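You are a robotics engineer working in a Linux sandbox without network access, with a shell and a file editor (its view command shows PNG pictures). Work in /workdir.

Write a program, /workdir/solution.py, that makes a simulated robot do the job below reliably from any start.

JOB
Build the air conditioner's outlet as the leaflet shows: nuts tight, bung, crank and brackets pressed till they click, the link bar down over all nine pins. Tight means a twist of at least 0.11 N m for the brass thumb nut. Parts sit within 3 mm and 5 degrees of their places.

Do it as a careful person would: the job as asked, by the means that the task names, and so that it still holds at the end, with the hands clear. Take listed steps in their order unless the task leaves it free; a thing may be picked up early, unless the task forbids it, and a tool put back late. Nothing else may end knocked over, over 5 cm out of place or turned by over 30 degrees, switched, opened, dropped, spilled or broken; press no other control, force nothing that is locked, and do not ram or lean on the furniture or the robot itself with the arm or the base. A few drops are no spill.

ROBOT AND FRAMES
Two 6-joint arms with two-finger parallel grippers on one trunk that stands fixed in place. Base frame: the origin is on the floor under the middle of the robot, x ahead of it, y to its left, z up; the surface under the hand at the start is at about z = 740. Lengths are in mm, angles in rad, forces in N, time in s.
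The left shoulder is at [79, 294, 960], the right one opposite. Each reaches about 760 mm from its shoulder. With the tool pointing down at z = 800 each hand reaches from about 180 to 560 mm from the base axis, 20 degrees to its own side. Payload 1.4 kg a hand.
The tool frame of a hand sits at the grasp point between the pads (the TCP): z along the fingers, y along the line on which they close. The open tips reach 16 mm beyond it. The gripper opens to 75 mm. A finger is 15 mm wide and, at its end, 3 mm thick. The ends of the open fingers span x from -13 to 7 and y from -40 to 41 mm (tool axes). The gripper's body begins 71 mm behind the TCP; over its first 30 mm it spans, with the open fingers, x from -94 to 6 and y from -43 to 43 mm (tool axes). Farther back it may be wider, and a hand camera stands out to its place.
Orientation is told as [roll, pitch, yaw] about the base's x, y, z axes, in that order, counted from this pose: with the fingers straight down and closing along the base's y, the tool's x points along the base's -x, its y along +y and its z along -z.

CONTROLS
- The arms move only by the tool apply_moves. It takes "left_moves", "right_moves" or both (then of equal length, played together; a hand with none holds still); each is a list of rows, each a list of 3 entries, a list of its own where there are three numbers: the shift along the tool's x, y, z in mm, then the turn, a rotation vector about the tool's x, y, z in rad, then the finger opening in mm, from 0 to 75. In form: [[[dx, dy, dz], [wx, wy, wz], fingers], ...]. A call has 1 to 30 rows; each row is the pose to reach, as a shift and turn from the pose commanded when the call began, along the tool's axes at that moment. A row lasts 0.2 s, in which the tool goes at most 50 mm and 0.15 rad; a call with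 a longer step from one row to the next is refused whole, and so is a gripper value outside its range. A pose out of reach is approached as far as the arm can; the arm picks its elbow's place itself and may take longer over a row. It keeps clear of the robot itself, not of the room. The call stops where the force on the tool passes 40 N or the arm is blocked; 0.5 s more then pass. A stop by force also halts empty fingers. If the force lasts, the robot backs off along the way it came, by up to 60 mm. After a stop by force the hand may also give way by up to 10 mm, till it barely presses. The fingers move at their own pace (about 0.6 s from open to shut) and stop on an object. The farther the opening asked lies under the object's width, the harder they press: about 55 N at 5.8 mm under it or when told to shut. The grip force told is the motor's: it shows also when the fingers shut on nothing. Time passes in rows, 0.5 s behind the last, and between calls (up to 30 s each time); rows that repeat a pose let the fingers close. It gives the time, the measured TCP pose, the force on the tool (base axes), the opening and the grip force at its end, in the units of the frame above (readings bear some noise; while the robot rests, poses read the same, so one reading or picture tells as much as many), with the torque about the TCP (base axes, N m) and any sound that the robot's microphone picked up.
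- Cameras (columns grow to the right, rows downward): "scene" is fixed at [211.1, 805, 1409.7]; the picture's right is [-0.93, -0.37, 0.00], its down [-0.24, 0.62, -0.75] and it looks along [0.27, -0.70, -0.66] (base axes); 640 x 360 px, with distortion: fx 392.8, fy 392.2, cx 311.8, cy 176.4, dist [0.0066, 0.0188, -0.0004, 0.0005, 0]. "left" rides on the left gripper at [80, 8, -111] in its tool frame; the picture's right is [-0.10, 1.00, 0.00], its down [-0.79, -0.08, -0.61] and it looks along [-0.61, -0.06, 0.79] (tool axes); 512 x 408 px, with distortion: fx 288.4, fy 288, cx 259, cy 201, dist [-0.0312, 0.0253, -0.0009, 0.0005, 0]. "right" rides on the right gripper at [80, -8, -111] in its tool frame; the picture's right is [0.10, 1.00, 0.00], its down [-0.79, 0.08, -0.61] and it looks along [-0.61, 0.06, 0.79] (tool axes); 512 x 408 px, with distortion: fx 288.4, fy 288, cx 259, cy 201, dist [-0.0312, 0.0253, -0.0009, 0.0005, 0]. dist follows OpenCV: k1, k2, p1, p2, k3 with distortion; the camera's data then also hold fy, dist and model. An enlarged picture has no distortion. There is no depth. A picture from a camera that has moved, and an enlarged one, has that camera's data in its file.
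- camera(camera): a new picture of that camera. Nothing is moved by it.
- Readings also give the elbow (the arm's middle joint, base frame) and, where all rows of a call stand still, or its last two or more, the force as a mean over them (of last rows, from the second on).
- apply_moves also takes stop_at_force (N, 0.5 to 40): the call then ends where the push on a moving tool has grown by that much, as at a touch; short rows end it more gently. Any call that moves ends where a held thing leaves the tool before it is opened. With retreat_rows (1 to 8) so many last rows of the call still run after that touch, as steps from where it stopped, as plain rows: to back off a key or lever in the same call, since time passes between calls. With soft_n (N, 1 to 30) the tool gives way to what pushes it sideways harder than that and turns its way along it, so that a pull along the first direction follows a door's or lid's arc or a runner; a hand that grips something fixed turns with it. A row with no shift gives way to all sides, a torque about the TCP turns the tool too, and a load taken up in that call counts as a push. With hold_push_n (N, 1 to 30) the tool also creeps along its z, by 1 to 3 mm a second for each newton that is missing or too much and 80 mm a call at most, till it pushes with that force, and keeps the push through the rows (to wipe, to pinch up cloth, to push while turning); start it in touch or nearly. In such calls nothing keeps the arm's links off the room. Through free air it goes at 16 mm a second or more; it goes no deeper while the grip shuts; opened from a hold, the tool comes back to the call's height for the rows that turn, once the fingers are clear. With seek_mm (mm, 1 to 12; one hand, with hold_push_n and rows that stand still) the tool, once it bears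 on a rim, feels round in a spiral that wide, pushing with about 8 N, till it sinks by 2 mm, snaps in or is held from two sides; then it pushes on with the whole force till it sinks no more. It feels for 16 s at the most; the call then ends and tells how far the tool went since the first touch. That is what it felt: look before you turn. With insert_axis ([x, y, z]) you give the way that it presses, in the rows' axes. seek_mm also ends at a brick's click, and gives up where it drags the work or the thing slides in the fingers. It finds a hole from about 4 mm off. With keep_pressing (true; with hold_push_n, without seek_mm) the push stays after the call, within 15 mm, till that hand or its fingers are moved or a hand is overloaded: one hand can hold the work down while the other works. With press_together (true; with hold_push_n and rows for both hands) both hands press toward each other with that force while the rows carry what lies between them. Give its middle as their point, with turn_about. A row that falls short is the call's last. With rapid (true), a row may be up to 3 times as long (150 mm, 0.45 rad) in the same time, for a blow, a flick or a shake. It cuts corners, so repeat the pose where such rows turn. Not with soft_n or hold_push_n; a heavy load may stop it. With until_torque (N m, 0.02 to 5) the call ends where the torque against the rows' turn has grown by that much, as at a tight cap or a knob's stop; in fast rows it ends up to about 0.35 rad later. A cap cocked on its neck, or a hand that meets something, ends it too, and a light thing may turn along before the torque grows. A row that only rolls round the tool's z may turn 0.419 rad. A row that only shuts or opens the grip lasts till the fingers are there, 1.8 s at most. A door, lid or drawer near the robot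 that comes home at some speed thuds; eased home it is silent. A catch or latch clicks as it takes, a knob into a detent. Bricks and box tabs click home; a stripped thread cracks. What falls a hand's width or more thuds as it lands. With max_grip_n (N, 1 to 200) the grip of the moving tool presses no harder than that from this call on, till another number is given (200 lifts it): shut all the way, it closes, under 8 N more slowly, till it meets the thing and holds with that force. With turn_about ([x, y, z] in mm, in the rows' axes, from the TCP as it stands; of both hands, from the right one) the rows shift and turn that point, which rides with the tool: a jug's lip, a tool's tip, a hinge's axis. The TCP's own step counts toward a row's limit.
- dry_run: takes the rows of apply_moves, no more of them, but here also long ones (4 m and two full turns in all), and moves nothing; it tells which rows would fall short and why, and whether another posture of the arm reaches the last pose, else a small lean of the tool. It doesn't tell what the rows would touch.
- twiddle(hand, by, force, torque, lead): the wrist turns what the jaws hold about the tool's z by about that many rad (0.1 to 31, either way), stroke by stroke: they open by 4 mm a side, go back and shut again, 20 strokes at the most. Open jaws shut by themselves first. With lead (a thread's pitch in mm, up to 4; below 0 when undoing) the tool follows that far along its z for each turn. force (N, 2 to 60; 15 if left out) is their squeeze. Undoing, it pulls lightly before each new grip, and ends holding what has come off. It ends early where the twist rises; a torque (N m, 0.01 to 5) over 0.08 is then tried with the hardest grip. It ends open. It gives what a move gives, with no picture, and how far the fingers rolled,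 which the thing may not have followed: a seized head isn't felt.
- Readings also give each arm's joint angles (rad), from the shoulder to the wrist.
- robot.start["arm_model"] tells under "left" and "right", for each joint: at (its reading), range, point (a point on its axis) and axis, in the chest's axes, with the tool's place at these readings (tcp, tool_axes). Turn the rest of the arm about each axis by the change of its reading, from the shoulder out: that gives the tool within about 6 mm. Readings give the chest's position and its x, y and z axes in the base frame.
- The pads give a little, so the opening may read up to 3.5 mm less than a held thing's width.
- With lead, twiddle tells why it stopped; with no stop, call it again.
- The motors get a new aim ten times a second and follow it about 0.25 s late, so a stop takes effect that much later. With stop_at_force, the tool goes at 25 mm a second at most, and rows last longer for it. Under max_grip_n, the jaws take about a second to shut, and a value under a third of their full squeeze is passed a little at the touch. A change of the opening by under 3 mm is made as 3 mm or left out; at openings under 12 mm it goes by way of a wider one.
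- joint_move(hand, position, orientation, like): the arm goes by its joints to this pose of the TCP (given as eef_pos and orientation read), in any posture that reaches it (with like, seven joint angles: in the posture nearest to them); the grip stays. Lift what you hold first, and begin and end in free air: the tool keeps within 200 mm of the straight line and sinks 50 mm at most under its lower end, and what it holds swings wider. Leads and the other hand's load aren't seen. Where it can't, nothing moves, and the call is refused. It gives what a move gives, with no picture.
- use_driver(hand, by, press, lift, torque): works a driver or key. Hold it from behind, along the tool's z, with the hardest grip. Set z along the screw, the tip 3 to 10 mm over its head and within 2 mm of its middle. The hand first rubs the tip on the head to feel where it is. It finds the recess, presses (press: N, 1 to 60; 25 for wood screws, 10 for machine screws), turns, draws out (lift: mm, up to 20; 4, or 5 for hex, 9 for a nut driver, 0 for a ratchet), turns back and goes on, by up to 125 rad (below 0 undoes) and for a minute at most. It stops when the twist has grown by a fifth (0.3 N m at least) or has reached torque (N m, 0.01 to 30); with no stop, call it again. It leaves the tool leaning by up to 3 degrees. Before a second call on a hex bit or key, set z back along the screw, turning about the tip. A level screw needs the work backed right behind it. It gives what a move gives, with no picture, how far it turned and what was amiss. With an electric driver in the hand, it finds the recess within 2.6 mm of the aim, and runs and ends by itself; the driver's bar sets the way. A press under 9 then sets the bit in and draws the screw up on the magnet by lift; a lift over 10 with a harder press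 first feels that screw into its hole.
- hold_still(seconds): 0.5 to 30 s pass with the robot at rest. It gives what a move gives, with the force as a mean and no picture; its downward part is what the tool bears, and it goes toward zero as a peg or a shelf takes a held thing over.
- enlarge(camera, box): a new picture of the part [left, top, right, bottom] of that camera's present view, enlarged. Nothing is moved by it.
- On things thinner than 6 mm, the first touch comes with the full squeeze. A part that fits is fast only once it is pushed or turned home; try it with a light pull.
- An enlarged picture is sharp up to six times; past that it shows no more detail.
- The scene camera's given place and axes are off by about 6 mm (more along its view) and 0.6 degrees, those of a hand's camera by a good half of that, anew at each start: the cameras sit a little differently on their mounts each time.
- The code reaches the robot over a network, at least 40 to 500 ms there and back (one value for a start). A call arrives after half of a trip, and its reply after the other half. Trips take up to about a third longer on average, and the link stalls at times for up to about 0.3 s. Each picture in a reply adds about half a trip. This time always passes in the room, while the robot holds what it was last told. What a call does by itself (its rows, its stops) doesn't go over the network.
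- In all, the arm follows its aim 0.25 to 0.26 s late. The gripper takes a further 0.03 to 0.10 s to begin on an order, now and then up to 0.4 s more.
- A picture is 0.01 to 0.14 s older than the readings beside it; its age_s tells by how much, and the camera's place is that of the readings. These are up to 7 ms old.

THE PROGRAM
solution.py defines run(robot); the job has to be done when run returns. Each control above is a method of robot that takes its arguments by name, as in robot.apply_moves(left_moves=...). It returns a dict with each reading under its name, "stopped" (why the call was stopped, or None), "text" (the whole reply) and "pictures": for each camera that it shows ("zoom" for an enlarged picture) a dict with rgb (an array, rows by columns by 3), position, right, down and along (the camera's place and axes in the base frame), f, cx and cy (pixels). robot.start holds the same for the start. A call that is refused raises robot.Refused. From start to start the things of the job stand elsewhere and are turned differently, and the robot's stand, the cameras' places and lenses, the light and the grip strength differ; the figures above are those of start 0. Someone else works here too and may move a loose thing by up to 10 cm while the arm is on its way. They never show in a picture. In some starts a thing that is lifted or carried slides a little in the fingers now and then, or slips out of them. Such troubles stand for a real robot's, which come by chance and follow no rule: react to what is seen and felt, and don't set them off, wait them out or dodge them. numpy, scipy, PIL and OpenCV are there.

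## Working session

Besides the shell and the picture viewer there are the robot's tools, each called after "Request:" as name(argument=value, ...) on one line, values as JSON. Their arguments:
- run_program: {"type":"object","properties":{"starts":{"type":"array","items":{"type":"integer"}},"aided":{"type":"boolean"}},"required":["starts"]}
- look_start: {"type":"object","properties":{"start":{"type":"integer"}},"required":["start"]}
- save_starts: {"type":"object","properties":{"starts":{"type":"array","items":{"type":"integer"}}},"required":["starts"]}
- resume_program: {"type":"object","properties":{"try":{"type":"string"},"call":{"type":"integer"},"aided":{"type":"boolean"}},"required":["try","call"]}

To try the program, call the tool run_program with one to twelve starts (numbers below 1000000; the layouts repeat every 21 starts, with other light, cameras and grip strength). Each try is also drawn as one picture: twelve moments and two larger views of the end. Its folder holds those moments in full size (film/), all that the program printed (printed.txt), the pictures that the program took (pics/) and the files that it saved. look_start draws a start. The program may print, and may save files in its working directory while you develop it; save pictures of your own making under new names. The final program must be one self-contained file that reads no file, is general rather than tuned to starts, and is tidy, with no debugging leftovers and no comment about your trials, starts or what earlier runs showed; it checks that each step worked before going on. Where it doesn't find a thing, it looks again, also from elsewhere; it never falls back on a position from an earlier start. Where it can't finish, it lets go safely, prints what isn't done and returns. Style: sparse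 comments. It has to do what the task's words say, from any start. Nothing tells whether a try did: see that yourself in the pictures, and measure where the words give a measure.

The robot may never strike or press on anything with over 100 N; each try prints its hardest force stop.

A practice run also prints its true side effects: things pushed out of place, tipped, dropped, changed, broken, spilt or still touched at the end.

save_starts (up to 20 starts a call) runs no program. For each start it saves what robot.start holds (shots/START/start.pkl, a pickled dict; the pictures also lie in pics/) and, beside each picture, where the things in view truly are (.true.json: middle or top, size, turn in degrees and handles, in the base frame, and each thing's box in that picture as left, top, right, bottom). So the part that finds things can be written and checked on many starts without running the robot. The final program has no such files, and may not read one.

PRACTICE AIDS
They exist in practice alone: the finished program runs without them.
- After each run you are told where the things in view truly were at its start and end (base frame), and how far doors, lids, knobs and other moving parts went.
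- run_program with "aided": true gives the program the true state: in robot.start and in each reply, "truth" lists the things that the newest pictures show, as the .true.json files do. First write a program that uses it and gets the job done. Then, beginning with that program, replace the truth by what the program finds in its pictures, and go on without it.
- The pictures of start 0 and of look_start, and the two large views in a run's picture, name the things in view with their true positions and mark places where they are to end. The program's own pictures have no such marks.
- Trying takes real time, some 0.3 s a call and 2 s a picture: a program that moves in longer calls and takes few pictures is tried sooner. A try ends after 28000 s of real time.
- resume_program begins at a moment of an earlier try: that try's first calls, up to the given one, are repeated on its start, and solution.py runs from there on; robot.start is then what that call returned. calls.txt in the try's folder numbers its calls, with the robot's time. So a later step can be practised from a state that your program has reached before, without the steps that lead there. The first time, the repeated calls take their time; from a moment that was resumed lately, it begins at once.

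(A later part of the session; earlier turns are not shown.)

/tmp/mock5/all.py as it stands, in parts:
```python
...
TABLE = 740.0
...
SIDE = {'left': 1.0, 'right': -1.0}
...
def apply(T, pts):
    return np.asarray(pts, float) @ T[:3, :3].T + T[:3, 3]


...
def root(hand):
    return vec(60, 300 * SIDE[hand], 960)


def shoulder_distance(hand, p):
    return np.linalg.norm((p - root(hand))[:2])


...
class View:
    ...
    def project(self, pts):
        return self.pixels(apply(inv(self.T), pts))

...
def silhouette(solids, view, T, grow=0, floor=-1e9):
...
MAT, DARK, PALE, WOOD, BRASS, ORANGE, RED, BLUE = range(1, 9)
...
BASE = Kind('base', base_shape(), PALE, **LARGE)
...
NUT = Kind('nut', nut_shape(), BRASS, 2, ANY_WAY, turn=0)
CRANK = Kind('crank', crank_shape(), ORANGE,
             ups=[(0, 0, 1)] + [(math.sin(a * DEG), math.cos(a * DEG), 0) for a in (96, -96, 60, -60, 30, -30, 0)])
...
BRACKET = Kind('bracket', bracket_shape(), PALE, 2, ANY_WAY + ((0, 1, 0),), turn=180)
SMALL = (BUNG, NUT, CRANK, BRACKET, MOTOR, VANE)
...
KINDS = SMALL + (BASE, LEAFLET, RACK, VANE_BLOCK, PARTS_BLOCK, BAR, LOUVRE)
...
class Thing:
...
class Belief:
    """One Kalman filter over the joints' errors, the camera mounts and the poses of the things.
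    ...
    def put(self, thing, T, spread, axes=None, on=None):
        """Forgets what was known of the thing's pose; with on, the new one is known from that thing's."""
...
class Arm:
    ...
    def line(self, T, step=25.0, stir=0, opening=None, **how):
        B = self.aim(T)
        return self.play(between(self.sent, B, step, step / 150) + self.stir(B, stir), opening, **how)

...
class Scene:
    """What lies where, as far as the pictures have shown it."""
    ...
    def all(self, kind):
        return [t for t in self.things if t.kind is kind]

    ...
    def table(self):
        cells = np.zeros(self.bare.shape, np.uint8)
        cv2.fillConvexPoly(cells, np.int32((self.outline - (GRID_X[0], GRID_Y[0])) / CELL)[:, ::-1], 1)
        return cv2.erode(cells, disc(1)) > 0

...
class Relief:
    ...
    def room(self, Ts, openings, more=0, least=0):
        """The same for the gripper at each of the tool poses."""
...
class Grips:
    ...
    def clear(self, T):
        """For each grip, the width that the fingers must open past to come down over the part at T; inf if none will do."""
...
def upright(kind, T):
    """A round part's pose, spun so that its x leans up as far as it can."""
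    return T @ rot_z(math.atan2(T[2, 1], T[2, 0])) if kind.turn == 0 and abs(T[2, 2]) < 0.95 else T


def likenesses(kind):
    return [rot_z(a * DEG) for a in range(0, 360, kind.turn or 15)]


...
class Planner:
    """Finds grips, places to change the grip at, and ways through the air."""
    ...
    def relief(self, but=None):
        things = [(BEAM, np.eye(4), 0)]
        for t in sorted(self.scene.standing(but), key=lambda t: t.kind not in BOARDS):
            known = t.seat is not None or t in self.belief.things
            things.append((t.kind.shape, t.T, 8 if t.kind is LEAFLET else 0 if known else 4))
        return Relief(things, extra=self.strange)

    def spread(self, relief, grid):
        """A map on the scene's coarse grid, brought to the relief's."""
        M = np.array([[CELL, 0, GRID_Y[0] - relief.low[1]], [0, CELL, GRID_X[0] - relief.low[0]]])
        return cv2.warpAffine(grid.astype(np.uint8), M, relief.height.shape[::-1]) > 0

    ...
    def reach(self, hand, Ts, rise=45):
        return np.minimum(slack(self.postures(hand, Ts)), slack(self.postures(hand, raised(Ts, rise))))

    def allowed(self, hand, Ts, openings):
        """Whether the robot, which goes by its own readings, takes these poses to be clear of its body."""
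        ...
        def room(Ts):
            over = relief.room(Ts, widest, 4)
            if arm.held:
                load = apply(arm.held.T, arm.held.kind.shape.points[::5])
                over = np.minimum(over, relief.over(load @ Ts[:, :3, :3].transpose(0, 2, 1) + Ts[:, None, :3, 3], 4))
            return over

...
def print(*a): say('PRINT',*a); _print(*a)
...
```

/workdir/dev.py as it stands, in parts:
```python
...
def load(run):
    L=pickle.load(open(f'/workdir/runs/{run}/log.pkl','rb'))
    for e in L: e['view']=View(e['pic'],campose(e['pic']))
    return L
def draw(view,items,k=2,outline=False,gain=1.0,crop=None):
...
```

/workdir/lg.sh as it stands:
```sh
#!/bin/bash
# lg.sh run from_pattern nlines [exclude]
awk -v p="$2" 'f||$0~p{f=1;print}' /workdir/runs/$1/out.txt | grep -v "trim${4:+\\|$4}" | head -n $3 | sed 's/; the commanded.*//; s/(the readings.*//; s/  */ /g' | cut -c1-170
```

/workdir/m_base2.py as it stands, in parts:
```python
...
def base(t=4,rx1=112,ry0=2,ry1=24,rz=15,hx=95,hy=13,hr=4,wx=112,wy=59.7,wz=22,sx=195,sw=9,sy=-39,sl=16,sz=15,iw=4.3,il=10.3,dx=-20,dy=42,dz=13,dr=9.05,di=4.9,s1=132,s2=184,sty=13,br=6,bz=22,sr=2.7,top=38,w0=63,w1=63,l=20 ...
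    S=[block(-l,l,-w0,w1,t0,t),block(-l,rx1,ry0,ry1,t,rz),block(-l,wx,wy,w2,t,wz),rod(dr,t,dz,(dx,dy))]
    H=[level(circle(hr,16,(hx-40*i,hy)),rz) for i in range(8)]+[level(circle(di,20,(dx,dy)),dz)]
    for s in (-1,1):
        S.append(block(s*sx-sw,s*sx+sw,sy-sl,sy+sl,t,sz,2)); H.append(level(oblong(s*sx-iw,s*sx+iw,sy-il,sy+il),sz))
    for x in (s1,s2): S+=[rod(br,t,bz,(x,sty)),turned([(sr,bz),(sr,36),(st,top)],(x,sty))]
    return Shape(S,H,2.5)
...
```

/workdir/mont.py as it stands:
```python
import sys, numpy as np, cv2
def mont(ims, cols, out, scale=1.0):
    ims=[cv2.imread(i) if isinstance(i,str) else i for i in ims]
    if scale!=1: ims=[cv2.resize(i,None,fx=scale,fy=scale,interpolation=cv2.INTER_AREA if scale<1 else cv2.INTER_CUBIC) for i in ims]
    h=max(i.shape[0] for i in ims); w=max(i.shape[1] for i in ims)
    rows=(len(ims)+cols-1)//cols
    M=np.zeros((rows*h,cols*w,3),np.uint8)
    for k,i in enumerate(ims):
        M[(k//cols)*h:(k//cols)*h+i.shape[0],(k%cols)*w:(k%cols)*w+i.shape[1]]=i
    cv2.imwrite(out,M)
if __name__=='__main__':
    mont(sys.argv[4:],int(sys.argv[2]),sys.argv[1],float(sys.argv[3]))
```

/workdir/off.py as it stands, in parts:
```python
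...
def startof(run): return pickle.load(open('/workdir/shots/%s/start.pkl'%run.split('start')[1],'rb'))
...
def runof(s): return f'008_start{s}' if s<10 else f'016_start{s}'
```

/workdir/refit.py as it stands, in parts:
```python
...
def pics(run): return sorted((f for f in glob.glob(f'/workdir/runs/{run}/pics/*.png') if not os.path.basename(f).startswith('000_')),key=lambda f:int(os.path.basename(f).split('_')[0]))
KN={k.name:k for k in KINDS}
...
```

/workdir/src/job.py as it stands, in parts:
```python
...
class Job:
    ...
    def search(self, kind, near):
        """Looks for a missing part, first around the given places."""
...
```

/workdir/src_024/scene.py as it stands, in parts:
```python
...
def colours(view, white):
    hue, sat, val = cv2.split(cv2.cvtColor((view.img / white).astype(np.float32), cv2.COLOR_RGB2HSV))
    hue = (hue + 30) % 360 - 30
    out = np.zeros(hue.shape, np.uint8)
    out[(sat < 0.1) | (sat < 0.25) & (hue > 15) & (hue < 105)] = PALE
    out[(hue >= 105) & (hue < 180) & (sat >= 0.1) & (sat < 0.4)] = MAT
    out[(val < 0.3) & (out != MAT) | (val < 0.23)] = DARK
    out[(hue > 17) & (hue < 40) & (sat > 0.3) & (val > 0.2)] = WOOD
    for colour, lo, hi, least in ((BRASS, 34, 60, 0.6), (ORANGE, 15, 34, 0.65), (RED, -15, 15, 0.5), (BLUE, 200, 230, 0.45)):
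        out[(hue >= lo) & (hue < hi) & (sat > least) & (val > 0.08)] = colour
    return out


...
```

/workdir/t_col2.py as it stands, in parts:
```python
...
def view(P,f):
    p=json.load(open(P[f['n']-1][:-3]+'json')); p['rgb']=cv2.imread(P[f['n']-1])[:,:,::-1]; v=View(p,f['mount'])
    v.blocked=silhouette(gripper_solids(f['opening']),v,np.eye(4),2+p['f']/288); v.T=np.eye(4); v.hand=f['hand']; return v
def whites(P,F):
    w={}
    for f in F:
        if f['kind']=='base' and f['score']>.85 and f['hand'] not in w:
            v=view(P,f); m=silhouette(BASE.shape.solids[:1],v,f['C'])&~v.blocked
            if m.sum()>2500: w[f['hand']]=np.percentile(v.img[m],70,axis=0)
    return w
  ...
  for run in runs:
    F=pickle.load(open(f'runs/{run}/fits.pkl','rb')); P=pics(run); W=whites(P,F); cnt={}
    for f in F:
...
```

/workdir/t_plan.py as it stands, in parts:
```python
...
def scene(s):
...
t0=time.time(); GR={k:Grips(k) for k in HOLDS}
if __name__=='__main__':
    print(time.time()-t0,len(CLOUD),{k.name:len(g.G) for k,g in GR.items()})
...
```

```bash
cd /workdir && cat > t_why.py <<'E'
from t_plan import *
K={k.name:k for k in KINDS}
def dump(f):
    x,things,bare,strange,outline,goal=pickle.load(open(f,'rb')); B=Belief(startof(runof(0))); B.x=x; S=Scene(B); S.bare,S.strange,S.outline=bare,strange,outline
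    for n,T,seat,it in things:
        t=Thing(K[n],T); t.seat=seat; S.things.append(t)
        if it: thing=t
        if seat is None and (it or t.kind not in SMALL): B.put(t,T,(1,)*6)
    S.base=S.all(BASE)[0]; return S,thing,goal
def why(P,t,T):
    rel=P.relief(t); g=P.grips[t.kind]; like=likenesses(t.kind); out=[]
    for hand in SIDE:
        if shoulder_distance(hand,T[:3,3])>800: continue
        Ts,cl,w=[],[],[]
        for Sm in like:
            c=g.clear(T@Sm); k=c<np.inf; Ts+=list(T@Sm@g.G[k]); cl+=list(c[k]); w+=list(g.width[k])
        Ts,cl,w=map(np.array,(Ts,cl,w))
        if not len(Ts): out.append('noclear'); continue
        e=P.reach(hand,Ts); r=np.minimum(rel.room(Ts,cl+4.5),rel.room(Ts,w)); a=P.allowed(hand,Ts,cl+14)
        out.append('%s r%.0f n%d reach%d room%d both%d allowed%d bestroom%.1f bestease%.2f'%(hand[0],shoulder_distance(hand,T[:3,3]),len(Ts),(e>.045).sum(),(r>0).sum(),((e>.045)&(r>0)).sum(),((e>.045)&(r>0)&a).sum(),r[e>.045].max(initial=-99),e[r>0].max(initial=-9)))
    return ' | '.join(out)
def pic(P,t,T,name,half=150):
    rel=P.relief(t); h=np.clip((rel.height-TABLE)*4+40,0,255).astype(np.uint8); im=cv2.cvtColor(h,cv2.COLOR_GRAY2BGR); im[~P.spread(rel,P.scene.table())&(h==40)]=(60,0,0)
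    for r in t.kind.shape.solids: cv2.polylines(im,[cv2.convexHull(np.int32((apply(T,np.vstack(r))[:,:2]-rel.low)[:,::-1]))],True,(0,0,255),1)
    for hd in SIDE: cv2.line(im,tuple(np.int32(root(hd)[:2]-rel.low)[::-1].tolist()),tuple(np.int32(T[:2,3]-rel.low)[::-1].tolist()),(0,120,0),1)
    i,j=np.int32(T[:2,3]-rel.low); im=np.pad(im,((200,200),(200,200),(0,0)))[200+i-half:200+i+half,200+j-half:200+j+half][::-1,::-1].copy(); cv2.putText(im,name,(2,12),0,.45,(0,255,255),1); return im
if __name__=='__main__':
    ims=[]
    for s,k,p in ((2,BRACKET,(773,-267)),(3,BRACKET,(764,-384)),(7,CRANK,(605,-376)),(10,NUT,(226,-405)),(11,CRANK,(319,-305)),(14,BRACKET,(642,80)),(17,NUT,(438,-233)),(19,BRACKET,(652,7))):
        S=scene(s); P=Planner(S); P.grips=GR; t=min(S.all(k),key=lambda t:np.linalg.norm(t.T[:2,3]-p)); T=upright(k,t.T); print(s,k.name,T[:3,3].round(),T[2,:3].round(1),why(P,t,T)); ims.append(pic(P,t,T,f'{s} {k.name}'))
    for f in ('20/nogrip54','29/nogrip260','26/nogrip891','37/nogrip728'):
        S,t,g=dump(f'runs/024_start{f}.pkl'); P=Planner(S); P.grips=GR; T=upright(t.kind,t.T); print(f,t.kind.name,T[:3,3].round(),T[2,:3].round(1),why(P,t,T),'\n    goal',why(P,t,S.base.T@g)); ims.append(pic(P,t,T,f))
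    cv2.imwrite('v/a.jpg',np.vstack([np.hstack(ims[i:i+4]) for i in range(0,12,4)]))
E
time python t_why.py
```

```text
2 bracket [ 773. -267.  746.] [1. 0. 0.] r r714 n2502 reach81 room538 both0 allowed0 bestroom-2.6 bestease0.00
3 bracket [ 764. -384.  746.] [1. 0. 0.] r r709 n2502 reach31 room432 both0 allowed0 bestroom-29.0 bestease0.00
7 crank [ 605. -376.  751.] [0.9 0.5 0. ] r r551 n188 reach17 room0 both0 allowed0 bestroom-7.5 bestease-9.00
10 nut [ 226. -405.  740.] [0. 0. 1.] l r724 n1224 reach12 room0 both0 allowed0 bestroom-40.0 bestease-9.00 | r r196 n1224 reach668 room0 both0 allowed0 bestroom-8.1 bestease-9.00
11 crank [ 319. -305.  747.] [ 1.  -0.1 -0. ] l r658 n666 reach10 room0 both0 allowed0 bestroom-11.2 bestease-9.00 | r r259 n666 reach299 room0 both0 allowed0 bestroom-7.1 bestease-9.00
14 bracket [642.  80. 746.] [1. 0. 0.] l r622 n2502 reach211 room336 both36 allowed36 bestroom3.3 bestease0.78 | r r695 n2502 reach112 room336 both1 allowed1 bestroom1.6 bestease0.14
17 nut [ 438. -233.  750.] [1. 0. 0.] l r654 n191 reach23 room0 both0 allowed0 bestroom-9.6 bestease-9.00 | r r384 n191 reach71 room0 both0 allowed0 bestroom-8.0 bestease-9.00
19 bracket [652.   7. 746.] [1. 0. 0.] l r661 n2502 reach124 room343 both11 allowed11 bestroom3.1 bestease0.29 | r r667 n2502 reach124 room343 both7 allowed7 bestroom3.1 bestease0.20
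20/nogrip54 bung [ 605. -223.  749.] [ 1.  0. -0.] l r755 n324 reach0 room142 both0 allowed0 bestroom-99.0 bestease0.00 | r r550 n324 reach60 room142 both25 allowed25 bestroom4.8 bestease1.10 
    goal l r544 n2448 reach510 room563 both149 allowed149 bestroom3.9 bestease1.12 | r r659 n2448 reach120 room563 both16 allowed16 bestroom3.2 bestease0.33
29/nogrip260 nut [ 474. -212.  750.] [ 1. -0. -0.] l r658 n191 reach0 room0 both0 allowed0 bestroom-99.0 bestease-9.00 | r r423 n191 reach60 room0 both0 allowed0 bestroom-8.1 bestease-9.00 
    goal l r624 n1224 reach111 room619 both48 allowed48 bestroom20.9 bestease1.00 | r r453 n1224 reach522 room619 both319 allowed319 bestroom26.1 bestease1.19
26/nogrip891 vane [235. 226. 751.] [-1.   0.1 -0.1] l r190 n91 reach70 room0 both0 allowed0 bestroom-0.5 bestease-9.00 | r r554 n91 reach13 room0 both0 allowed0 bestroom-1.5 bestease-9.00 
    goal l r526 n667 reach199 room521 both145 allowed145 bestroom50.7 bestease1.22 | r r579 n667 reach137 room521 both103 allowed103 bestroom50.3 bestease1.06
37/nogrip728 vane [523. 147. 746.] [-0. -0.  1.] l r488 n662 reach223 room0 both0 allowed0 bestroom-5.5 bestease-9.00 | r r644 n662 reach71 room0 both0 allowed0 bestroom-8.3 bestease-9.00 
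    goal l r478 n667 reach280 room517 both231 allowed231 bestroom41.8 bestease1.22 | r r670 n667 reach45 room517 both11 allowed11 bestroom26.7 bestease0.70
real	0m10.882s
user	0m11.918s
sys	0m0.492s
```

View /workdir/v/a.jpg

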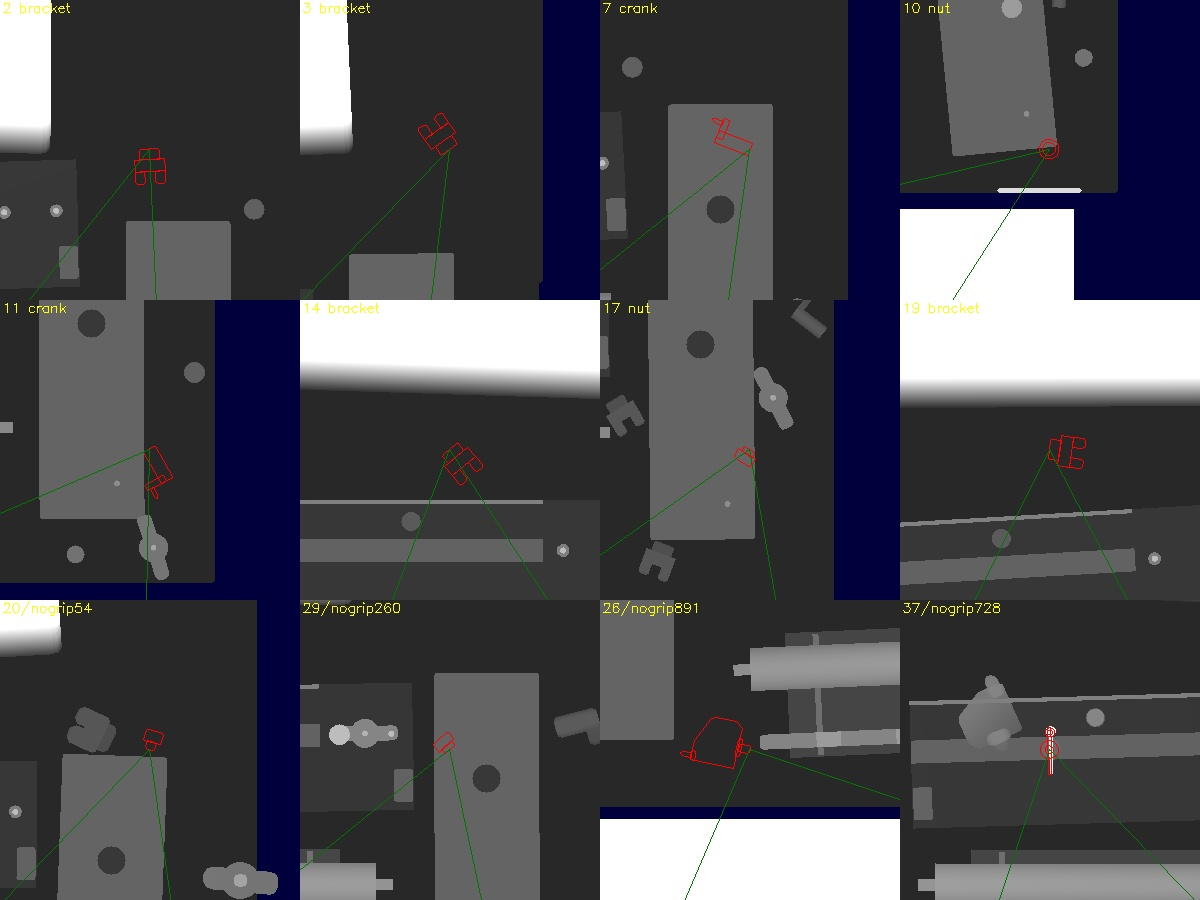

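```bash
cd /workdir && python mont.py v/a.jpg 2 0.62 v/scene2.jpg v/scene4.jpg && python - <<'E'
import pickle,math,numpy as np
for s in range(20):
    d=pickle.load(open(f'/workdir/v/scene{s}.pkl','rb'))
    print(s,' '.join('%s(%.0f,%.0f,%.0f°)'%(n[:4],T[0,3],T[1,3],math.degrees(math.atan2(T[1,0],T[0,0]))) for n,T in d if n in('base','rack','leaflet','louvre')))
E
```

```text
0 base(517,44,-87°) louv(377,57,86°) rack(350,59,86°) leaf(672,-66,-90°)
1 base(474,103,-90°) louv(355,113,92°) rack(327,112,-88°) leaf(659,70,-92°)
2 base(692,9,-88°) louv(519,20,81°) rack(492,24,81°) leaf(782,50,-92°)
3 base(574,-40,-94°) louv(438,-49,90°) rack(411,-49,90°) leaf(758,-70,-88°)
4 base(548,-64,91°) louv(416,-75,95°) rack(390,-77,95°) leaf(897,-79,-93°)
5 base(499,61,-96°) louv(323,34,92°) rack(296,33,92°) leaf(653,125,-85°)
6 base(502,-24,-90°) louv(360,19,91°) rack(333,19,91°) leaf(702,15,-94°)
7 base(569,-46,-87°) louv(440,-51,90°) rack(413,-51,90°) leaf(742,82,-98°)
8 base(470,29,-88°) louv(337,48,90°) rack(310,48,-90°) leaf(622,103,-89°)
9 base(509,114,-90°) louv(359,66,88°) rack(332,67,88°) leaf(694,133,-99°)
10 base(466,-39,-90°) louv(341,-45,92°) rack(314,-47,92°) leaf(635,9,-91°)
11 base(470,52,-91°) louv(338,35,91°) rack(310,35,91°) leaf(657,70,-92°)
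12 base(540,123,-89°) louv(399,102,87°) rack(372,103,-93°) leaf(633,125,-91°)
13 base(506,-23,-90°) louv(388,12,90°) rack(361,12,90°) leaf(695,35,-96°)
14 base(527,98,-90°) louv(390,98,90°) rack(363,99,-90°) leaf(705,103,-92°)
15 base(577,97,-90°) louv(456,96,87°) rack(429,97,-93°) leaf(762,260,-98°)
16 base(516,68,-90°) louv(389,68,90°) rack(362,68,90°) leaf(680,-16,-93°)
17 base(572,112,-89°) louv(445,109,93°) rack(418,107,-87°) leaf(737,44,-89°)
18 base(476,100,-90°) louv(339,101,90°) rack(311,101,-90°) leaf(635,136,-88°)
19 base(522,33,-87°) louv(390,27,91°) rack(363,27,91°) leaf(703,31,-89°)
```

View /workdir/v/a.jpg

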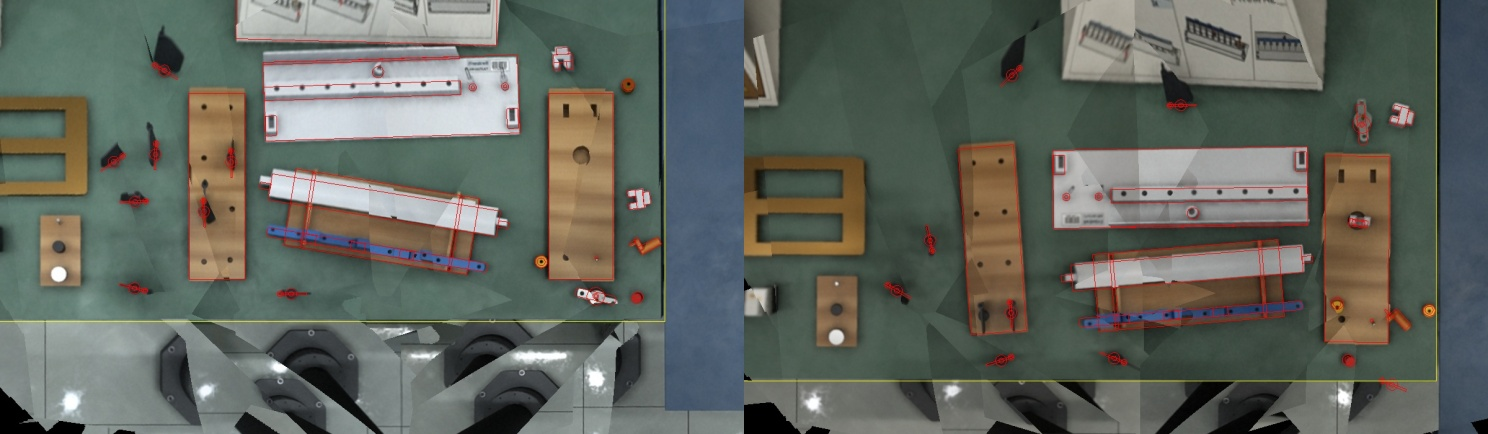

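```bash
cd /workdir && grep -n -B12 -A3 'left the tool' runs/024_start37/out.txt | grep -v 'trim\|misfit' | sed 's/  */ /g' | cut -c1-200; ./lg.sh 024_start37 'c677 PRINT' 60 'misfit\|block\|see base'
```

```text
394- 692 c367 v132 see base 0.93/84 s0 [-0.4 -0.5 -1.6 -0.2 0.1 0. ] 
395- 692 c367 v132 held nut 0.95/61 s0 [-0. -0. -0. 0. -0.2 0. ] 
396- 692 c367 at [ 1.3 1.4 13.4] [ 0.1 -0.5 0.1] F [0.8 1.3 4.2]
399- 697 c370 v133 see base 0.99/139 s2 [ 0.4 -0.4 0.5 -0. -0.1 0. ] 
400- 697 c370 put_back
401- 697 c370 place w 18.6 49.9
403- 702 c373 v134 held nut 0.98/53 s0 [-0.1 0. 0.3 -0. -0.1 0.1] 
404- 702 c373 at [ 0.9 0.5 25.3] [ 0. -0. -0.1] F [-5. 0.2 -0.9]
405: 704 c374 ! r F [-0.3 0.3 -0.3] M [-0.01, 0.01, -0.01] z772.6 w 0.0 stopped in row 5 (right hand): the held thing left the tool; the commanded pose is now the measured one
406- 704 c374 forget nut [ 655. -279.8 752.3] y-0 t1
407- 705 c375 PRINT again: the nut does not go in
--
688-1255 c663 v227 see vane 0.78/110 s6 [-0.4 1.4 0.8 0.1 0. 0.2] 
690-1257 c665 v228 see vane 0.82/107 s0 [-0.3 0.2 0.3 -0. -0. 0.2] 
691-1261 c667 v229 see vane 0.88/122 s2 [ 0. 0.8 0.1 0. -0.3 0.2] 
692-1265 c671 v230 held vane 0.86/39 s1 [ 0.7 0.1 -0.5 -0.1 -0.4 0.1] 
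693-1265 c671 picked inhand [0.4 0. 0.4 0.1 0. 0.1]
694-1265 c671 place w 1.5 49.8
696-1269 c674 v231 see base 0.96/254 s2 [ 1.7 1.1 -0.3 0.1 -0. 0.2] 
697-1269 c675 v232 see base 0.92/218 s2 [-0.1 -0.1 0.3 -0. -0.1 -0. ] 
698-1269 c675 v232 held vane 0.84/31 s0 [-0.2 -0. 0.4 0.1 -0.1 -0. ] 
699-1269 c675 at [-1.9 -0.5 33.6] [-0.2 0.5 -0.3] F [ 3.8 -0.3 0.6]
700:1271 c676 ! l F [-1.7 1. -0.2] M [-0.02, -0.02, 0.01] z805.9 w 0.0 stopped in row 5 (left hand): the held thing left the tool; the commanded pose is now the measured one
701-1271 c676 forget vane [522.8 182.1 758.9] y-89 t0
702-1273 c677 PRINT again: the vane has slipped out of the fingers
1273 c677 PRINT again: the vane has slipped out of the fingers
1279 c681 v234 see vane 0.84/126 s0 [-0. -0. 1.3 0.1 -0.1 0. ] 
1279 c681 examine vane True [471.1 472.2 740. ] y-154 t0 w1.44
1279 c681 carry vane left w2.5 cost3.2 from [468.5 477.5 790. ] y116 t20 to [517.3 182.6 794.7] y-178 t20 base
1286 c684 v235 see vane 0.79/116 s4 [-1.5 2.2 0.6 0.2 0.3 0.3] 
1288 c686 v236 see vane 0.81/108 s3 [-0.7 1.1 0.1 0. 0.1 0. ] 
1292 c688 v237 see vane 0.83/129 s0 [-0. 0.5 0.5 0.1 0. 0.1] 
1298 c693 v238 held vane 0.71/64 s1 [ 1.5 -0.1 -1.4 0.5 1.2 -0.1] 
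1298 c693 picked inhand [-0.2 0.1 0.4 0.3 1.2 0. ]
1298 c693 place w 1.5 49.7
1302 c697 v240 held vane 0.76/48 s0 [-0.1 0. 0.2 -0.2 0.1 0.1] 
1302 c697 at [-2.2 -1. 33.3] [-0. 0.5 -0.2] F [ 3.8 -1.3 -0.1]
1306 c699 v241 held vane 0.47/50 s0 [-0.1 0.1 0.1 -0.3 -0.3 -0.1] BAD
1306 c699 at [ 0.9 0.3 14.7] [-0.2 -0.3 0.2] F [-1. 0. 0.2]
1308 c701 v242 held vane 0.53/51 s0 [-0. 0.1 0.1 -0.3 -0.1 -0.1] 
1308 c701 at [ 0.4 0.6 14. ] [-0.1 -0.3 0.3] F [-1.8 0.7 0.5]
1312 c703 v243 held vane 0.44/51 s0 [-0. 0. -0. -0.1 -0.1 0.1] BAD
1312 c703 at [ 1.2 -0.2 5.9] [ 0. -0.4 -0.1] F [-2.3 -0.4 0.6]
1314 c704 placed F [ 0.1 -0.3 0.3]
1317 c708 v245 see vane 0.27/86 s8 [-0.8 -3.2 0.3 2.8 -0.1 -1.2] BAD
1317 c708 measure vane None ray [-0. -6. 8.] base [512.5 77.5] -88.5
1322 c712 v247 see vane 0.30/91 s1 [-0.4 0. 1.1 -0.4 -1.4 -2.3] BAD
1322 c712 measure vane None ray [-1.6 -4.1 9. ] base [512.9 77.5] -88.4
1327 c716 v249 see vane 0.32/105 s12 [-3.1 -2.5 2.4 0.2 1.3 -7.9] BAD
1327 c716 measure vane None ray [-4.9 -2.7 8.3] base [513.8 77.8] -88.5
1332 c720 v251 see vane 0.35/97 s3 [-0.7 -0.5 0.6 -0.3 -0. -6.3] BAD
1332 c720 measure vane None ray [-4.2 0.8 9. ] base [513.2 77.8] -88.4
1332 c720 PRINT again: the vane does not sit in its place
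1338 c724 v253 see vane 0.40/113 s5 [ -1. -3.5 -0.1 -0.5 1.2 -13. ] BAD
1338 c724 examine vane False [523.2 182.9 744.7] y-88 t0 w1.44
1347 c728 v255 see vane 1.00/25 s39 [ 0. -37.6 1.5 1.1 0.7 -0.5] 
1347 c728 examine vane True [523.1 146.9 746.3] y-89 t1 w1.44
1347 c728 PRINT again: no grip reaches the vane and its place
1354 c731 v257 see vane 0.79/81 s1 [ 0.8 -2.6 -0.7 -1. -0.9 0.5] 
1354 c731 examine vane True [523.4 144.4 746. ] y-88 t0 w1.44
1354 c731 PRINT again: no grip reaches the vane and its place
1359 c734 v259 see vane 0.72/71 s1 [-1.9 0.6 -0.1 0.6 2.2 -0.5] 
1359 c734 examine vane True [521.6 145.1 746. ] y-89 t2 w1.44
1359 c734 PRINT again: no grip reaches the vane and its place
1363 c737 v261 see vane 0.63/57 s0 [ 0.6 0. -0.9 0.2 0.6 0. ] BAD
1363 c737 examine vane False [521.5 145. 746. ] y-89 t2 w1.44
1369 c741 v263 see vane 0.54/91 s2 [ 1.3 1.5 1.8 2.3 -0.3 -0.5] BAD
1369 c741 examine vane False [521.5 145. 746. ] y-89 t2 w1.44
1369 c741 forget vane [521.5 145. 746. ] y-89 t2
1369 c741 PRINT again: the vane is not where it seemed to be
1369 c741 FITTED vane False base [513.2 78.6 739.6] y-88 t0
1369 c741 PRINT not done: vane
1369 c741 PRINT not done: vane
1369 c741 PRINT not done: vane
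1369 c741 PRINT not done: vane
1369 c741 PRINT not done: vane
1369 c741 PRINT not done: vane
1369 c741 PRINT not done: vane
1369 c741 PRINT not done: link bar
1369 c741 PRINT not done: bracket
1369 c741 PRINT not done: bracket
1369 c741 PRINT not done: louvre
1376 c743 scales [ 0.1 -0.4 -0.3 0. -0.1 0.3]
1376 c743 END cpu146
```

```bash
cd /workdir/runs/024_start37 && ls v23[0-9].jpg v24* | tr '\n' ' '; python ../../mont.py ../../v/a.jpg 3 1 v239.jpg v241.jpg v244.jpg v245.jpg v251.jpg v253.jpg; cd ../..;  ./lg.sh 024_start37 'FIT nut .184' 75 'misfit\|block\|see base' | head -48
```

```text
v230.jpg v231.jpg v232.jpg v233.jpg v234.jpg v235.jpg v236.jpg v237.jpg v238.jpg v239.jpg v240.jpg v241.jpg v242.jpg v243.jpg v244.jpg v245.jpg v246.jpg v247.jpg v248.jpg v249.jpg  556 c285 FIT nut [184. 13. 23.3] cpu55
 562 c289 v102 see nut 0.97/101 s1 [ 0.5 0. -0.1 0.1 0.7 -0.3] 
 562 c289 examine nut True [ 652. -280. 740.] y-0 t0 w1.48
 562 c289 carry nut right w19.8 cost4.3 from [ 646.8 -278.6 761.1] y165 t30 to [ 529.7 -103.1 784. ] y122 t30 base
 566 c292 v103 see nut 0.96/86 s4 [ 1. -1.6 0.7 0.2 0.3 -0.3] 
 568 c294 v104 see nut 0.98/91 s0 [-0.2 -0.1 -0.2 0.1 0.3 -0.2] 
 570 c296 v105 see nut 0.97/125 s1 [-0.4 -0.3 0.1 0.2 0.2 -0.1] 
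 576 c301 v106 held nut 0.97/89 s2 [-0.2 -0. -0.9 0.2 0.1 0.6] 
 576 c301 picked inhand [-1.5 0. -1.6 0.2 -0.1 0.5]
 576 c301 place w 18.6 50.1
 581 c305 v108 held nut 0.96/45 s0 [ 0.1 -0. -0.2 0. 0.2 0. ] 
 581 c305 at [ 0.2 1.9 38.1] [0.2 0.3 0.1] F [ 8.4 3.6 -1.5]
 584 c307 v109 held nut 0.96/57 s0 [ 0.1 -0. -0.2 0.1 0. 0. ] 
 584 c307 at [-0.2 -0.9 16.8] [-0.1 0.3 -0.2] F [4.4 2.3 0.8]
 587 c309 v110 held nut 0.97/56 s0 [ 0. 0. -0. 0. -0. 0.] 
 587 c309 at [ 0.8 0.5 17.1] [ 0.2 0.1 -0.1] F [ 0.3 0.9 -0.5]
 589 c311 v111 held nut 0.96/60 s0 [-0. -0. 0.1 0. 0. 0.1] 
 589 c311 at [ 0. -0.2 11.5] [ 0. 0.1 -0.1] F [-1. -0.7 1. ]
 596 c316 v113 held nut 0.93/56 s0 [ 0. -0. -0.1 0.1 -0. 0. ] 
 596 c316 at [ 0.2 0.8 18.7] [ 0.1 0. -0. ] F [-4.1 -2.2 0.5]
 604 c319 v114 held nut 0.99/57 s0 [ 0. -0. -0. 0. 0. 0.1] 
 604 c319 at [ 2.1 0.1 14.7] [-0.2 -0.6 0. ] F [-3.3 -1.4 5.7]
 604 c319 alongray -1.0
 611 c324 v116 held nut 0.95/57 s0 [ 0. -0. -0. 0.1 -0.1 0.1] 
 611 c324 at [-0.3 0. 17.5] [-0.3 0. -0.1] F [ 1.1 1. -0.1]
 619 c327 v117 held nut 0.96/59 s0 [ 0. 0. -0.1 0.1 -0.1 0. ] 
 619 c327 at [ 1.2 0.2 14.1] [-0.1 -0.5 0.2] F [1.2 2.2 5.2]
 619 c327 alongray -0.4
 625 c332 v119 held nut 0.98/57 s0 [-0. 0. 0. 0. -0. 0.1] 
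 625 c332 at [ 0.6 0. 18.7] [-0.3 -0.3 0.1] F [-1.7 -1.2 0.6]
 634 c335 v120 held nut 0.98/59 s0 [ 0. 0. -0. 0. -0.1 0.1] 
 634 c335 at [ 2. -1. 13.4] [-0.2 -0.5 -0. ] F [1.2 0.1 5.3]
 640 c340 v122 held nut 0.94/57 s0 [-0. -0. -0. 0.1 -0.1 0. ] 
 640 c340 at [ 1.1 1.5 18.5] [-0.1 -0.3 0.2] F [-0.5 -0.4 -0.1]
 648 c343 v123 held nut 0.97/61 s0 [-0.1 0. 0. 0. -0.2 0.1] 
 648 c343 at [ 0.7 1.4 13.3] [-0.2 -0.2 0.1] F [-5.1 -1.8 3.2]
 655 c348 v125 held nut 0.94/57 s0 [-0. 0. -0.1 0.1 -0.2 0. ] 
 655 c348 at [ 1.1 1.3 18.9] [ 0. -0.1 0. ] F [0.1 1.4 1.3]
 663 c351 v126 held nut 0.96/60 s0 [-0. 0. -0. 0.1 -0.2 0.1] 
 663 c351 at [ 2.4 0.5 13.4] [-0.1 -0.4 -0.1] F [3.2 3.1 5.5]
 670 c356 v128 held nut 0.96/59 s0 [ 0. 0. -0.1 0. -0.2 0.1] 
 670 c356 at [-1.6 0.9 17. ] [0.1 0.4 0. ] F [-2.1 -1.8 -1.2]
 678 c359 v129 held nut 0.96/60 s0 [-0. -0. -0.1 0.1 -0.2 0.1] 
 678 c359 at [ 0. -0.4 13.4] [-0.2 -0.5 0.1] F [ 0.2 -0.4 3.7]
 684 c364 v131 held nut 0.95/57 s0 [-0. -0. -0. 0.1 -0.2 0. ] 
 684 c364 at [ 0.2 0.5 19. ] [-0.2 -0. 0.1] F [-3.6 -1.4 0.1]
 692 c367 v132 held nut 0.95/61 s0 [-0. -0. -0. 0. -0.2 0. ] 
 692 c367 at [ 1.3 1.4 13.4] [ 0.1 -0.5 0.1] F [0.8 1.3 4.2]
```

View /workdir/v/a.jpg

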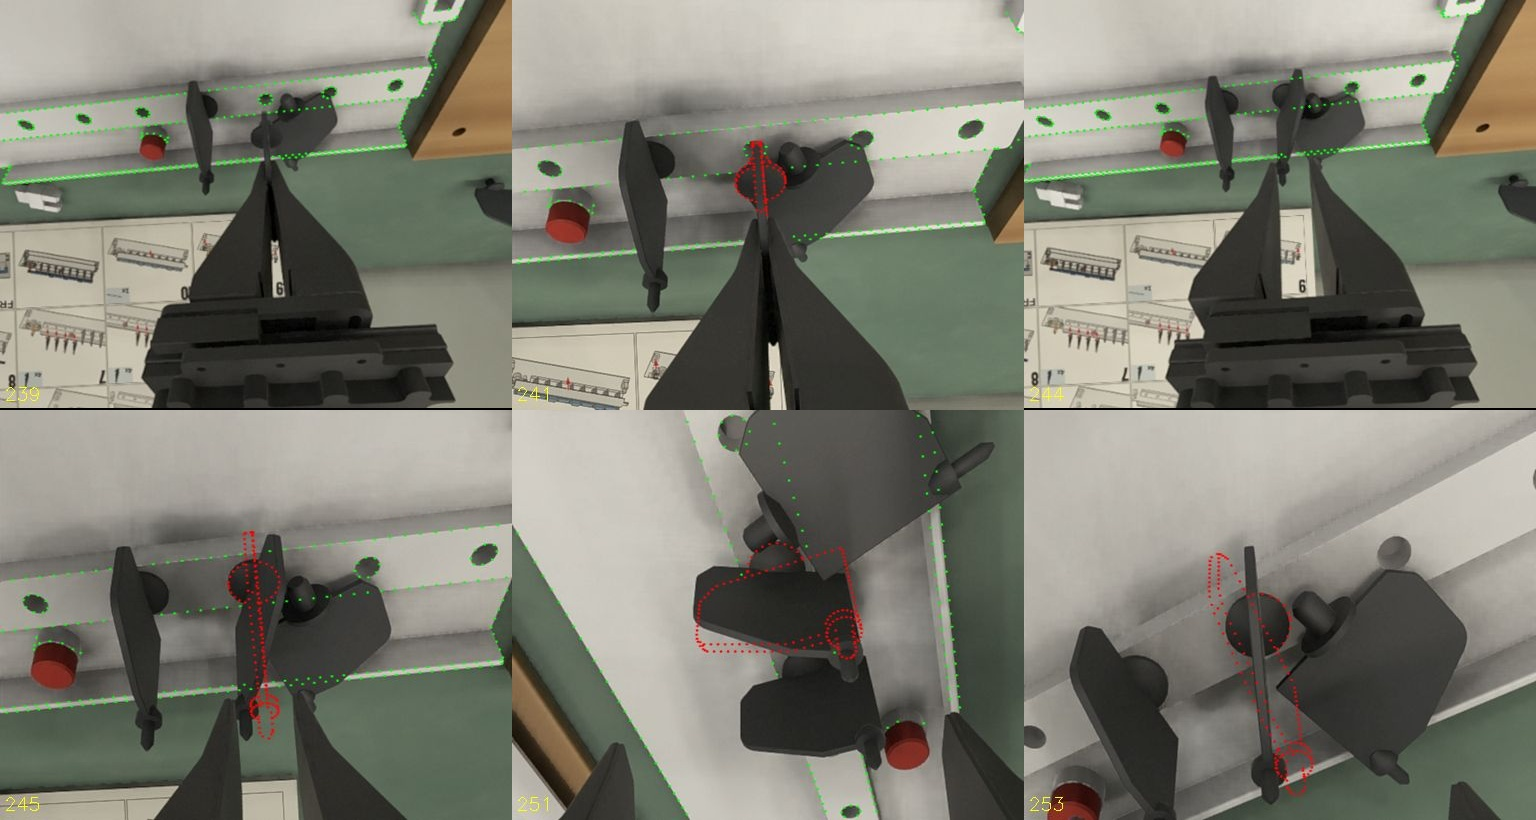

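```bash
cd /workdir && for s in 21 22 26 27 29 30 33 34 36 37 39; do echo "== $s"; grep -B1 "until_torque': 0.18" runs/024_start$s/out.txt >/dev/null; grep "turn {\|FITTED nut\|stroke\|measure nut" runs/024_start$s/out.txt | python -c "
import sys,re
n=0;last='';m=''
for l in sys.stdin:
    if 'stroke' in l: st=re.sub(r'array\(.*?\), |np.float64','',l.split('stroke')[1].strip()); n=0
    elif 'measure' in l: m=l.split('measure nut')[1].split(']')[0].split()[-1]
    elif '0.09}' in l: n+=1; last=re.search(r'M \[.*?\]',l).group(0).split(',')[-1]+l.split('} ')[1][:5]
    elif '0.18}' in l: print('   ',st,'n',n,'h',m,'soft',last,'| hard',l.split('} ')[1].split('F ')[0],re.search(r'F \[(.*?)\]',l).group(1).split()[-1],re.search(r'M \[.*?\]',l).group(0).split(',')[-1],l.split()[-2])
"; done; grep -B14 -A3 'arm was stopped' runs/024_start34/out.txt | grep -v 'trim\|misfit' | sed 's/  */ /g' | cut -c1-220
```

```text
== 21
    ('right', 10, (112.5), (-67.5)) n 13 h 24.2 soft  -0.1]False | hard False 7  0.3  -0.08] 55.5
    ('right', 10, (107.5), (-72.5)) n 13 h 24.1 soft  0.04]False | hard True 7  2.2  0.3] 51.6
== 22
    ('right', 10, (122.5), (-57.5)) n 13 h 23.8 soft  -0.07]False | hard False 7  1.  -0.02] 55.0
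    ('right', 5, (120.0), (-60.0)) n 13 h 24.1 soft  -0.09]False | hard True 7  6.4  0.31] 52.9
== 26
    ('right', 5, (120.0), (-60.0)) n 13 h 23.8 soft  -0.07]False | hard True 7  3.1  0.17] 54.3
    ('right', 5, (120.0), (-60.0)) n 14 h 23.7 soft  -0.12]False | hard True 9  1.2  0.29] 56.3
    ('right', 5, (115.0), (-65.0)) n 13 h 24. soft  -0.04]False | hard True 7  4.6  0.17] 54.8
    ('right', 5, (115.0), (-65.0)) n 14 h 24. soft  -0.01]False | hard False 9  0.9  -0.01] 56.1
== 27
    ('right', 5, (105.0), (-75.0)) n 13 h 24.2 soft  -0.05]False | hard True 7  2.5  0.14] 50.0
    ('right', 5, (105.0), (-75.0)) n 14 h 24.1 soft  -0.11]False | hard False 9  0.5  -0.07] 53.4
    ('right', 5, (100.0), (-80.0)) n 12 h 24.4 soft  -0.06]False | hard True 7  3.3  0.19] 53.5
    ('right', 5, (100.0), (-80.0)) n 13 h 24. soft  0.03]False | hard False 9  -0.2  -0.01] 53.0
== 29
    ('right', 5, (120.0), (-60.0)) n 13 h 23.9 soft  -0.05]False | hard False 7  1.4  -0.11] 50.2
== 30
    ('right', 25, (105.0), (-40.0)) n 17 h 24. soft  -0.05]False | hard False 7  -0.5  -0.04] 58.6
    ('right', 10, (117.5), (-62.5)) n 12 h 24.6 soft  -0.07]False | hard False 7  0.  -0.02] 56.4
== 33
    ('right', 45, (95.0), (-35.0)) n 17 h 24.4 soft  -0.04]False | hard False 7  0.5  -0.02] 49.9
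== 34
    ('right', 10, (102.5), (-77.5)) n 12 h 24.7 soft  -0.16]False | hard True 7  2.3  0.17] 54.7
    ('right', 10, (102.5), (-77.5)) n 13 h 24.2 soft  0.02]False | hard False 9  -1.  -0.02] 57.1
    ('right', 10, (97.5), (-82.5)) n 13 h 24.1 soft  -0.09]False | hard True 7  0.6  0.21] 55.4
    ('right', 10, (97.5), (-82.5)) n 14 h 23.9 soft  -0.15]False | hard False 9  0.1  -0.1] 58.3
== 36
    ('right', 40, (75.0), (-20.0)) n 24 h 24.2 soft  -0.06]False | hard True 7  3.2  0.14] 55.1
    ('right', 40, (75.0), (-20.0)) n 25 h 24.1 soft  -0.06]False | hard False 9  0.2  -0.06] 55.0
    ('right', 35, (75.0), (-35.0)) n 20 h 24.5 soft  -0.05]False | hard True 7  1.2  0.18] 52.7
    ('right', 35, (75.0), (-35.0)) n 21 h 24.4 soft  -0.14]False | hard False 9  -0.2  -0.04] 55.6
== 37
    ('right', 10, (117.5), (-62.5)) n 13 h 24.2 soft  -0.06]False | hard False 7  0.3  0.01] 50.0
    ('right', 10, (112.5), (-67.5)) n 13 h 23.9 soft  -0.13]False | hard False 7  1.1  0.03] 50.1
== 39
    ('right', 10, (122.5), (-57.5)) n 13 h 23.8 soft  -0.1]False | hard False 7  -0.3  -0.05] 53.5
    ('right', 5, (115.0), (-65.0)) n 12 h 24.4 soft  -0.05]False | hard True 7  4.2  0.18] 54.4
    ('right', 5, (115.0), (-65.0)) n 13 h 23.8 soft  0.03]False | hard True 9  1.7  0.1] 56.2
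    ('right', 5, (115.0), (-65.0)) n 14 h 24. soft  -0.02]False | hard False 12  1.6  0.02] 53.5
1636 c903 measure link bar [-13.1 29.9 61.3] [ 0. -0.4 0.2] ray [ 9.2 -0.1 3.9] base [530.3 -17.3] -96.7
1636 c903 FITTED link bar True base [530.3 -17.3 739.5] y-97 t0
1636 c903 FIT bracket [-195. -39. 4.7] cpu177
1643 c906 v347 see parts block 0.87/64 s2 [-0.8 -1.4 0.2 -0.2 -0.1 -0.1] 
1643 c907 v348 see bracket 0.95/152 s0 [-0. 0. 0.2 -0.4 -0.3 -0. ] 
1643 c907 examine bracket True [ 245.4 -155.4 745.9] y125 t90 w1.43
1643 c907 carry bracket left w41.0 cost17.0 from [ 258.9 -165.9 760. ] y68 t10 to [449.5 293.9 775.1] y-123 t10 table
1660 c911 v349 see bracket 0.99/112 s17 [-4.7 -1.9 1.7 -0.5 0.3 -0.2] 
1661 c912 ! l F [ 1.9 -3.5 0.5] M [0.0, 0.02, -0.03] z778.4 w 55.1 left hand out of reach, approached as far as the arm can: row 2 (row 2: the arm would meet the robot's body; short by 3.0 mm and 0.0 rad)
1661 c912 PRINT again: the arm was stopped
1665 c915 v350 see parts block 0.96/46 s3 [ 0.1 -1.6 2.6 -0.3 -0.1 -0.1] 
1665 c916 v351 see bracket 0.93/141 s1 [ 0.7 1.4 0.8 -0.4 -0.1 -1.1] 
```

```bash
cd /workdir && cp -r src src_024b 2>/dev/null; python - <<'E'
import re
s=open('src/scene.py').read()
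s=s.replace("""    for colour, lo, hi, least in ((BRASS, 34, 60, 0.6), (ORANGE, 15, 34, 0.65), (RED, -15, 15, 0.5), (BLUE, 200, 230, 0.45)):
        out[(hue >= lo) & (hue < hi) & (sat > least) & (val > 0.08)] = colour
    return out
""","""    for colour, lo, hi, least in ((BRASS, 34, 62, 0.6), (ORANGE, 15, 28, 0.65), (ORANGE, 15, 26, 0.55), (RED, -15, 15, 0.5),
                                  (BLUE, 200, 230, 0.45)):
        out[(hue >= lo) & (hue < hi) & (sat > least) & (val > 0.06)] = colour
    # Brass that mirrors wood is as red as wood in the shade.
    _, patch = cv2.connectedComponents(((out == BRASS) | (hue >= 27) & (hue < 34) & (sat > 0.75) & (val > 0.06)).astype(np.uint8))
    share = np.bincount(patch.ravel(), (out == BRASS).ravel()) / np.maximum(np.bincount(patch.ravel()), 1)
    out[share[patch] > 0.2] = BRASS
    return out
""")
open('src/scene.py','w').write(s)
E
python t_col2.py | cut -c1-50; grep -h '!' runs/024_*/out.txt | sed 's/.* w [0-9.]* *//; s/[0-9][0-9.]*/N/g' | cut -c1-110 | sort | uniq -c | sort -rn | head -12
cat > /tmp/t2.py <<'E'
import sys; sys.path.insert(0,'/workdir')
from t_col2 import *
def cover(v,kind,T,paint):
    m=silhouette(kind.shape.solids,v,T); mm=apply(T,kind.middle)[2]/v.f[0]
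    d=cv2.distanceTransform((~m).astype(np.uint8),cv2.DIST_L2,3); i=cv2.distanceTransform(m.astype(np.uint8),cv2.DIST_L2,3)
    tint=(paint==kind.colour)&~v.blocked
    left=(tint&(d>2)&(d<7/mm)).sum(); miss=((i>2)&~v.blocked&np.isin(paint,[c for c in(MAT,PALE,WOOD) if c!=kind.colour])).sum(); a=(m&~v.blocked).sum()
    return '%.3f+%.3f'%(left/a,miss/a)
ims=[]
for run,ns in (('023_start16',(38,39)),('023_start18',(147,154,274,372,373)),('024_start21',(51,)),('024_start22',(159,169,186,218,228,237)),('024_start26',(34,152,168,238,275)),('024_start30',(36,347)),('024_start36',(213,)),('024_start37',(66,67))):
    F=pickle.load(open(f'runs/{run}/fits.pkl','rb')); P=pics(run); W=whites(P,F); H=[f for f in F if f['held']]
    for n in ns:
        i=[j for j,f in enumerate(H) if f['n']==n][0]; f,g=H[i],H[i-1]; k=KN[f['kind']]; v=view(P,f); c=colours(v,W[f['hand']])
        print(run,n,k.name,'old',cover(v,k,g['C'],c),'new',cover(v,k,f['C'],c),'%.2f'%f['score'])
        im=draw(v,[(k.shape,g['C']),(k.shape,f['C'])],1,gain=1.3); u=v.project(apply(f['C'],k.middle)).astype(int); im=np.pad(im,((120,120),(120,120),(0,0)))[u[1]:u[1]+240,u[0]:u[0]+240].copy(); cv2.putText(im,run[9:]+' %d'%n,(2,12),0,.45,(0,255,255),1); ims.append(im)
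cv2.imwrite('v/a.jpg',np.vstack([np.hstack(ims[i:i+6]) for i in range(0,24,6)]))
E
python /tmp/t2.py
```

```text
parts block 73 share [0.93 0.96 0.99 0.99] H [28. 
bung 135 share [0.91 0.97 0.99 1.  ] H [0. 2. 3. 4
motor 174 share [0.15 0.33 0.57 0.7 ] H [ 33.  40.
nut 181 share [0.6  0.88 0.93 0.95] H [21. 30. 38.
crank 130 share [0.8  0.87 0.94 0.99] H [17. 21. 2
vane 106 share [0.83 0.9  0.97 1.  ] H [-13.  15. 
vane block 48 share [0.93 0.95 0.98 0.99] H [28. 2
bracket 72 share [0.12 0.69 0.9  0.94] H [-20.   8
    301 
     49 stopped in row N (right hand): the torque grew by the amount asked; the commanded pose is now the measured one
     29 heard: snap
      2 left hand out of reach, approached as far as the arm can: row N (row N: the arm would meet the robot's body; s
      1 stopped in row N (right hand): the held thing left the tool; the commanded pose is now the measured one
      1 stopped in row N (left hand): the held thing left the tool; the commanded pose is now the measured one
023_start16 38 bung old 0.061+0.084 new 0.000+0.000 0.65
023_start16 39 bung old 0.000+0.003 new 0.000+0.000 0.93
023_start18 147 crank old 0.004+0.053 new 0.009+0.017 0.73
023_start18 154 crank old 0.183+0.071 new 0.107+0.002 0.68
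023_start18 274 vane old 0.005+0.402 new 0.005+0.262 0.80
023_start18 372 bracket old 0.884+0.000 new 0.875+0.000 0.96
023_start18 373 bracket old 1.040+0.000 new 1.047+0.000 0.89
024_start21 51 bung old 0.000+0.002 new 0.032+0.000 0.89
024_start22 159 crank old 0.000+0.044 new 0.090+0.002 0.94
024_start22 169 crank old 0.000+0.068 new 0.080+0.003 0.94
024_start22 186 crank old 0.000+0.060 new 0.074+0.003 0.91
024_start22 218 crank old 0.003+0.094 new 0.000+0.012 0.84
024_start22 228 crank old 0.000+0.082 new 0.048+0.004 0.86
024_start22 237 crank old 0.000+0.059 new 0.069+0.004 0.94
024_start26 34 bung old 0.000+0.000 new 0.000+0.000 0.97
024_start26 152 crank old 0.000+0.065 new 0.100+0.004 0.91
024_start26 168 crank old 0.000+0.068 new 0.003+0.012 0.81
024_start26 238 vane old 0.154+0.063 new 0.001+0.000 0.72
024_start26 275 vane old 0.018+0.943 new 0.001+0.762 0.15
024_start30 36 bung old 0.000+0.005 new 0.000+0.000 0.93
024_start30 347 bracket old 0.947+0.000 new 0.697+0.003 0.77
024_start36 213 crank old 0.008+0.024 new 0.000+0.001 0.88
024_start37 66 nut old 0.000+0.094 new 0.000+0.093 0.73
024_start37 67 nut old 0.000+0.089 new 0.000+0.088 0.89
```

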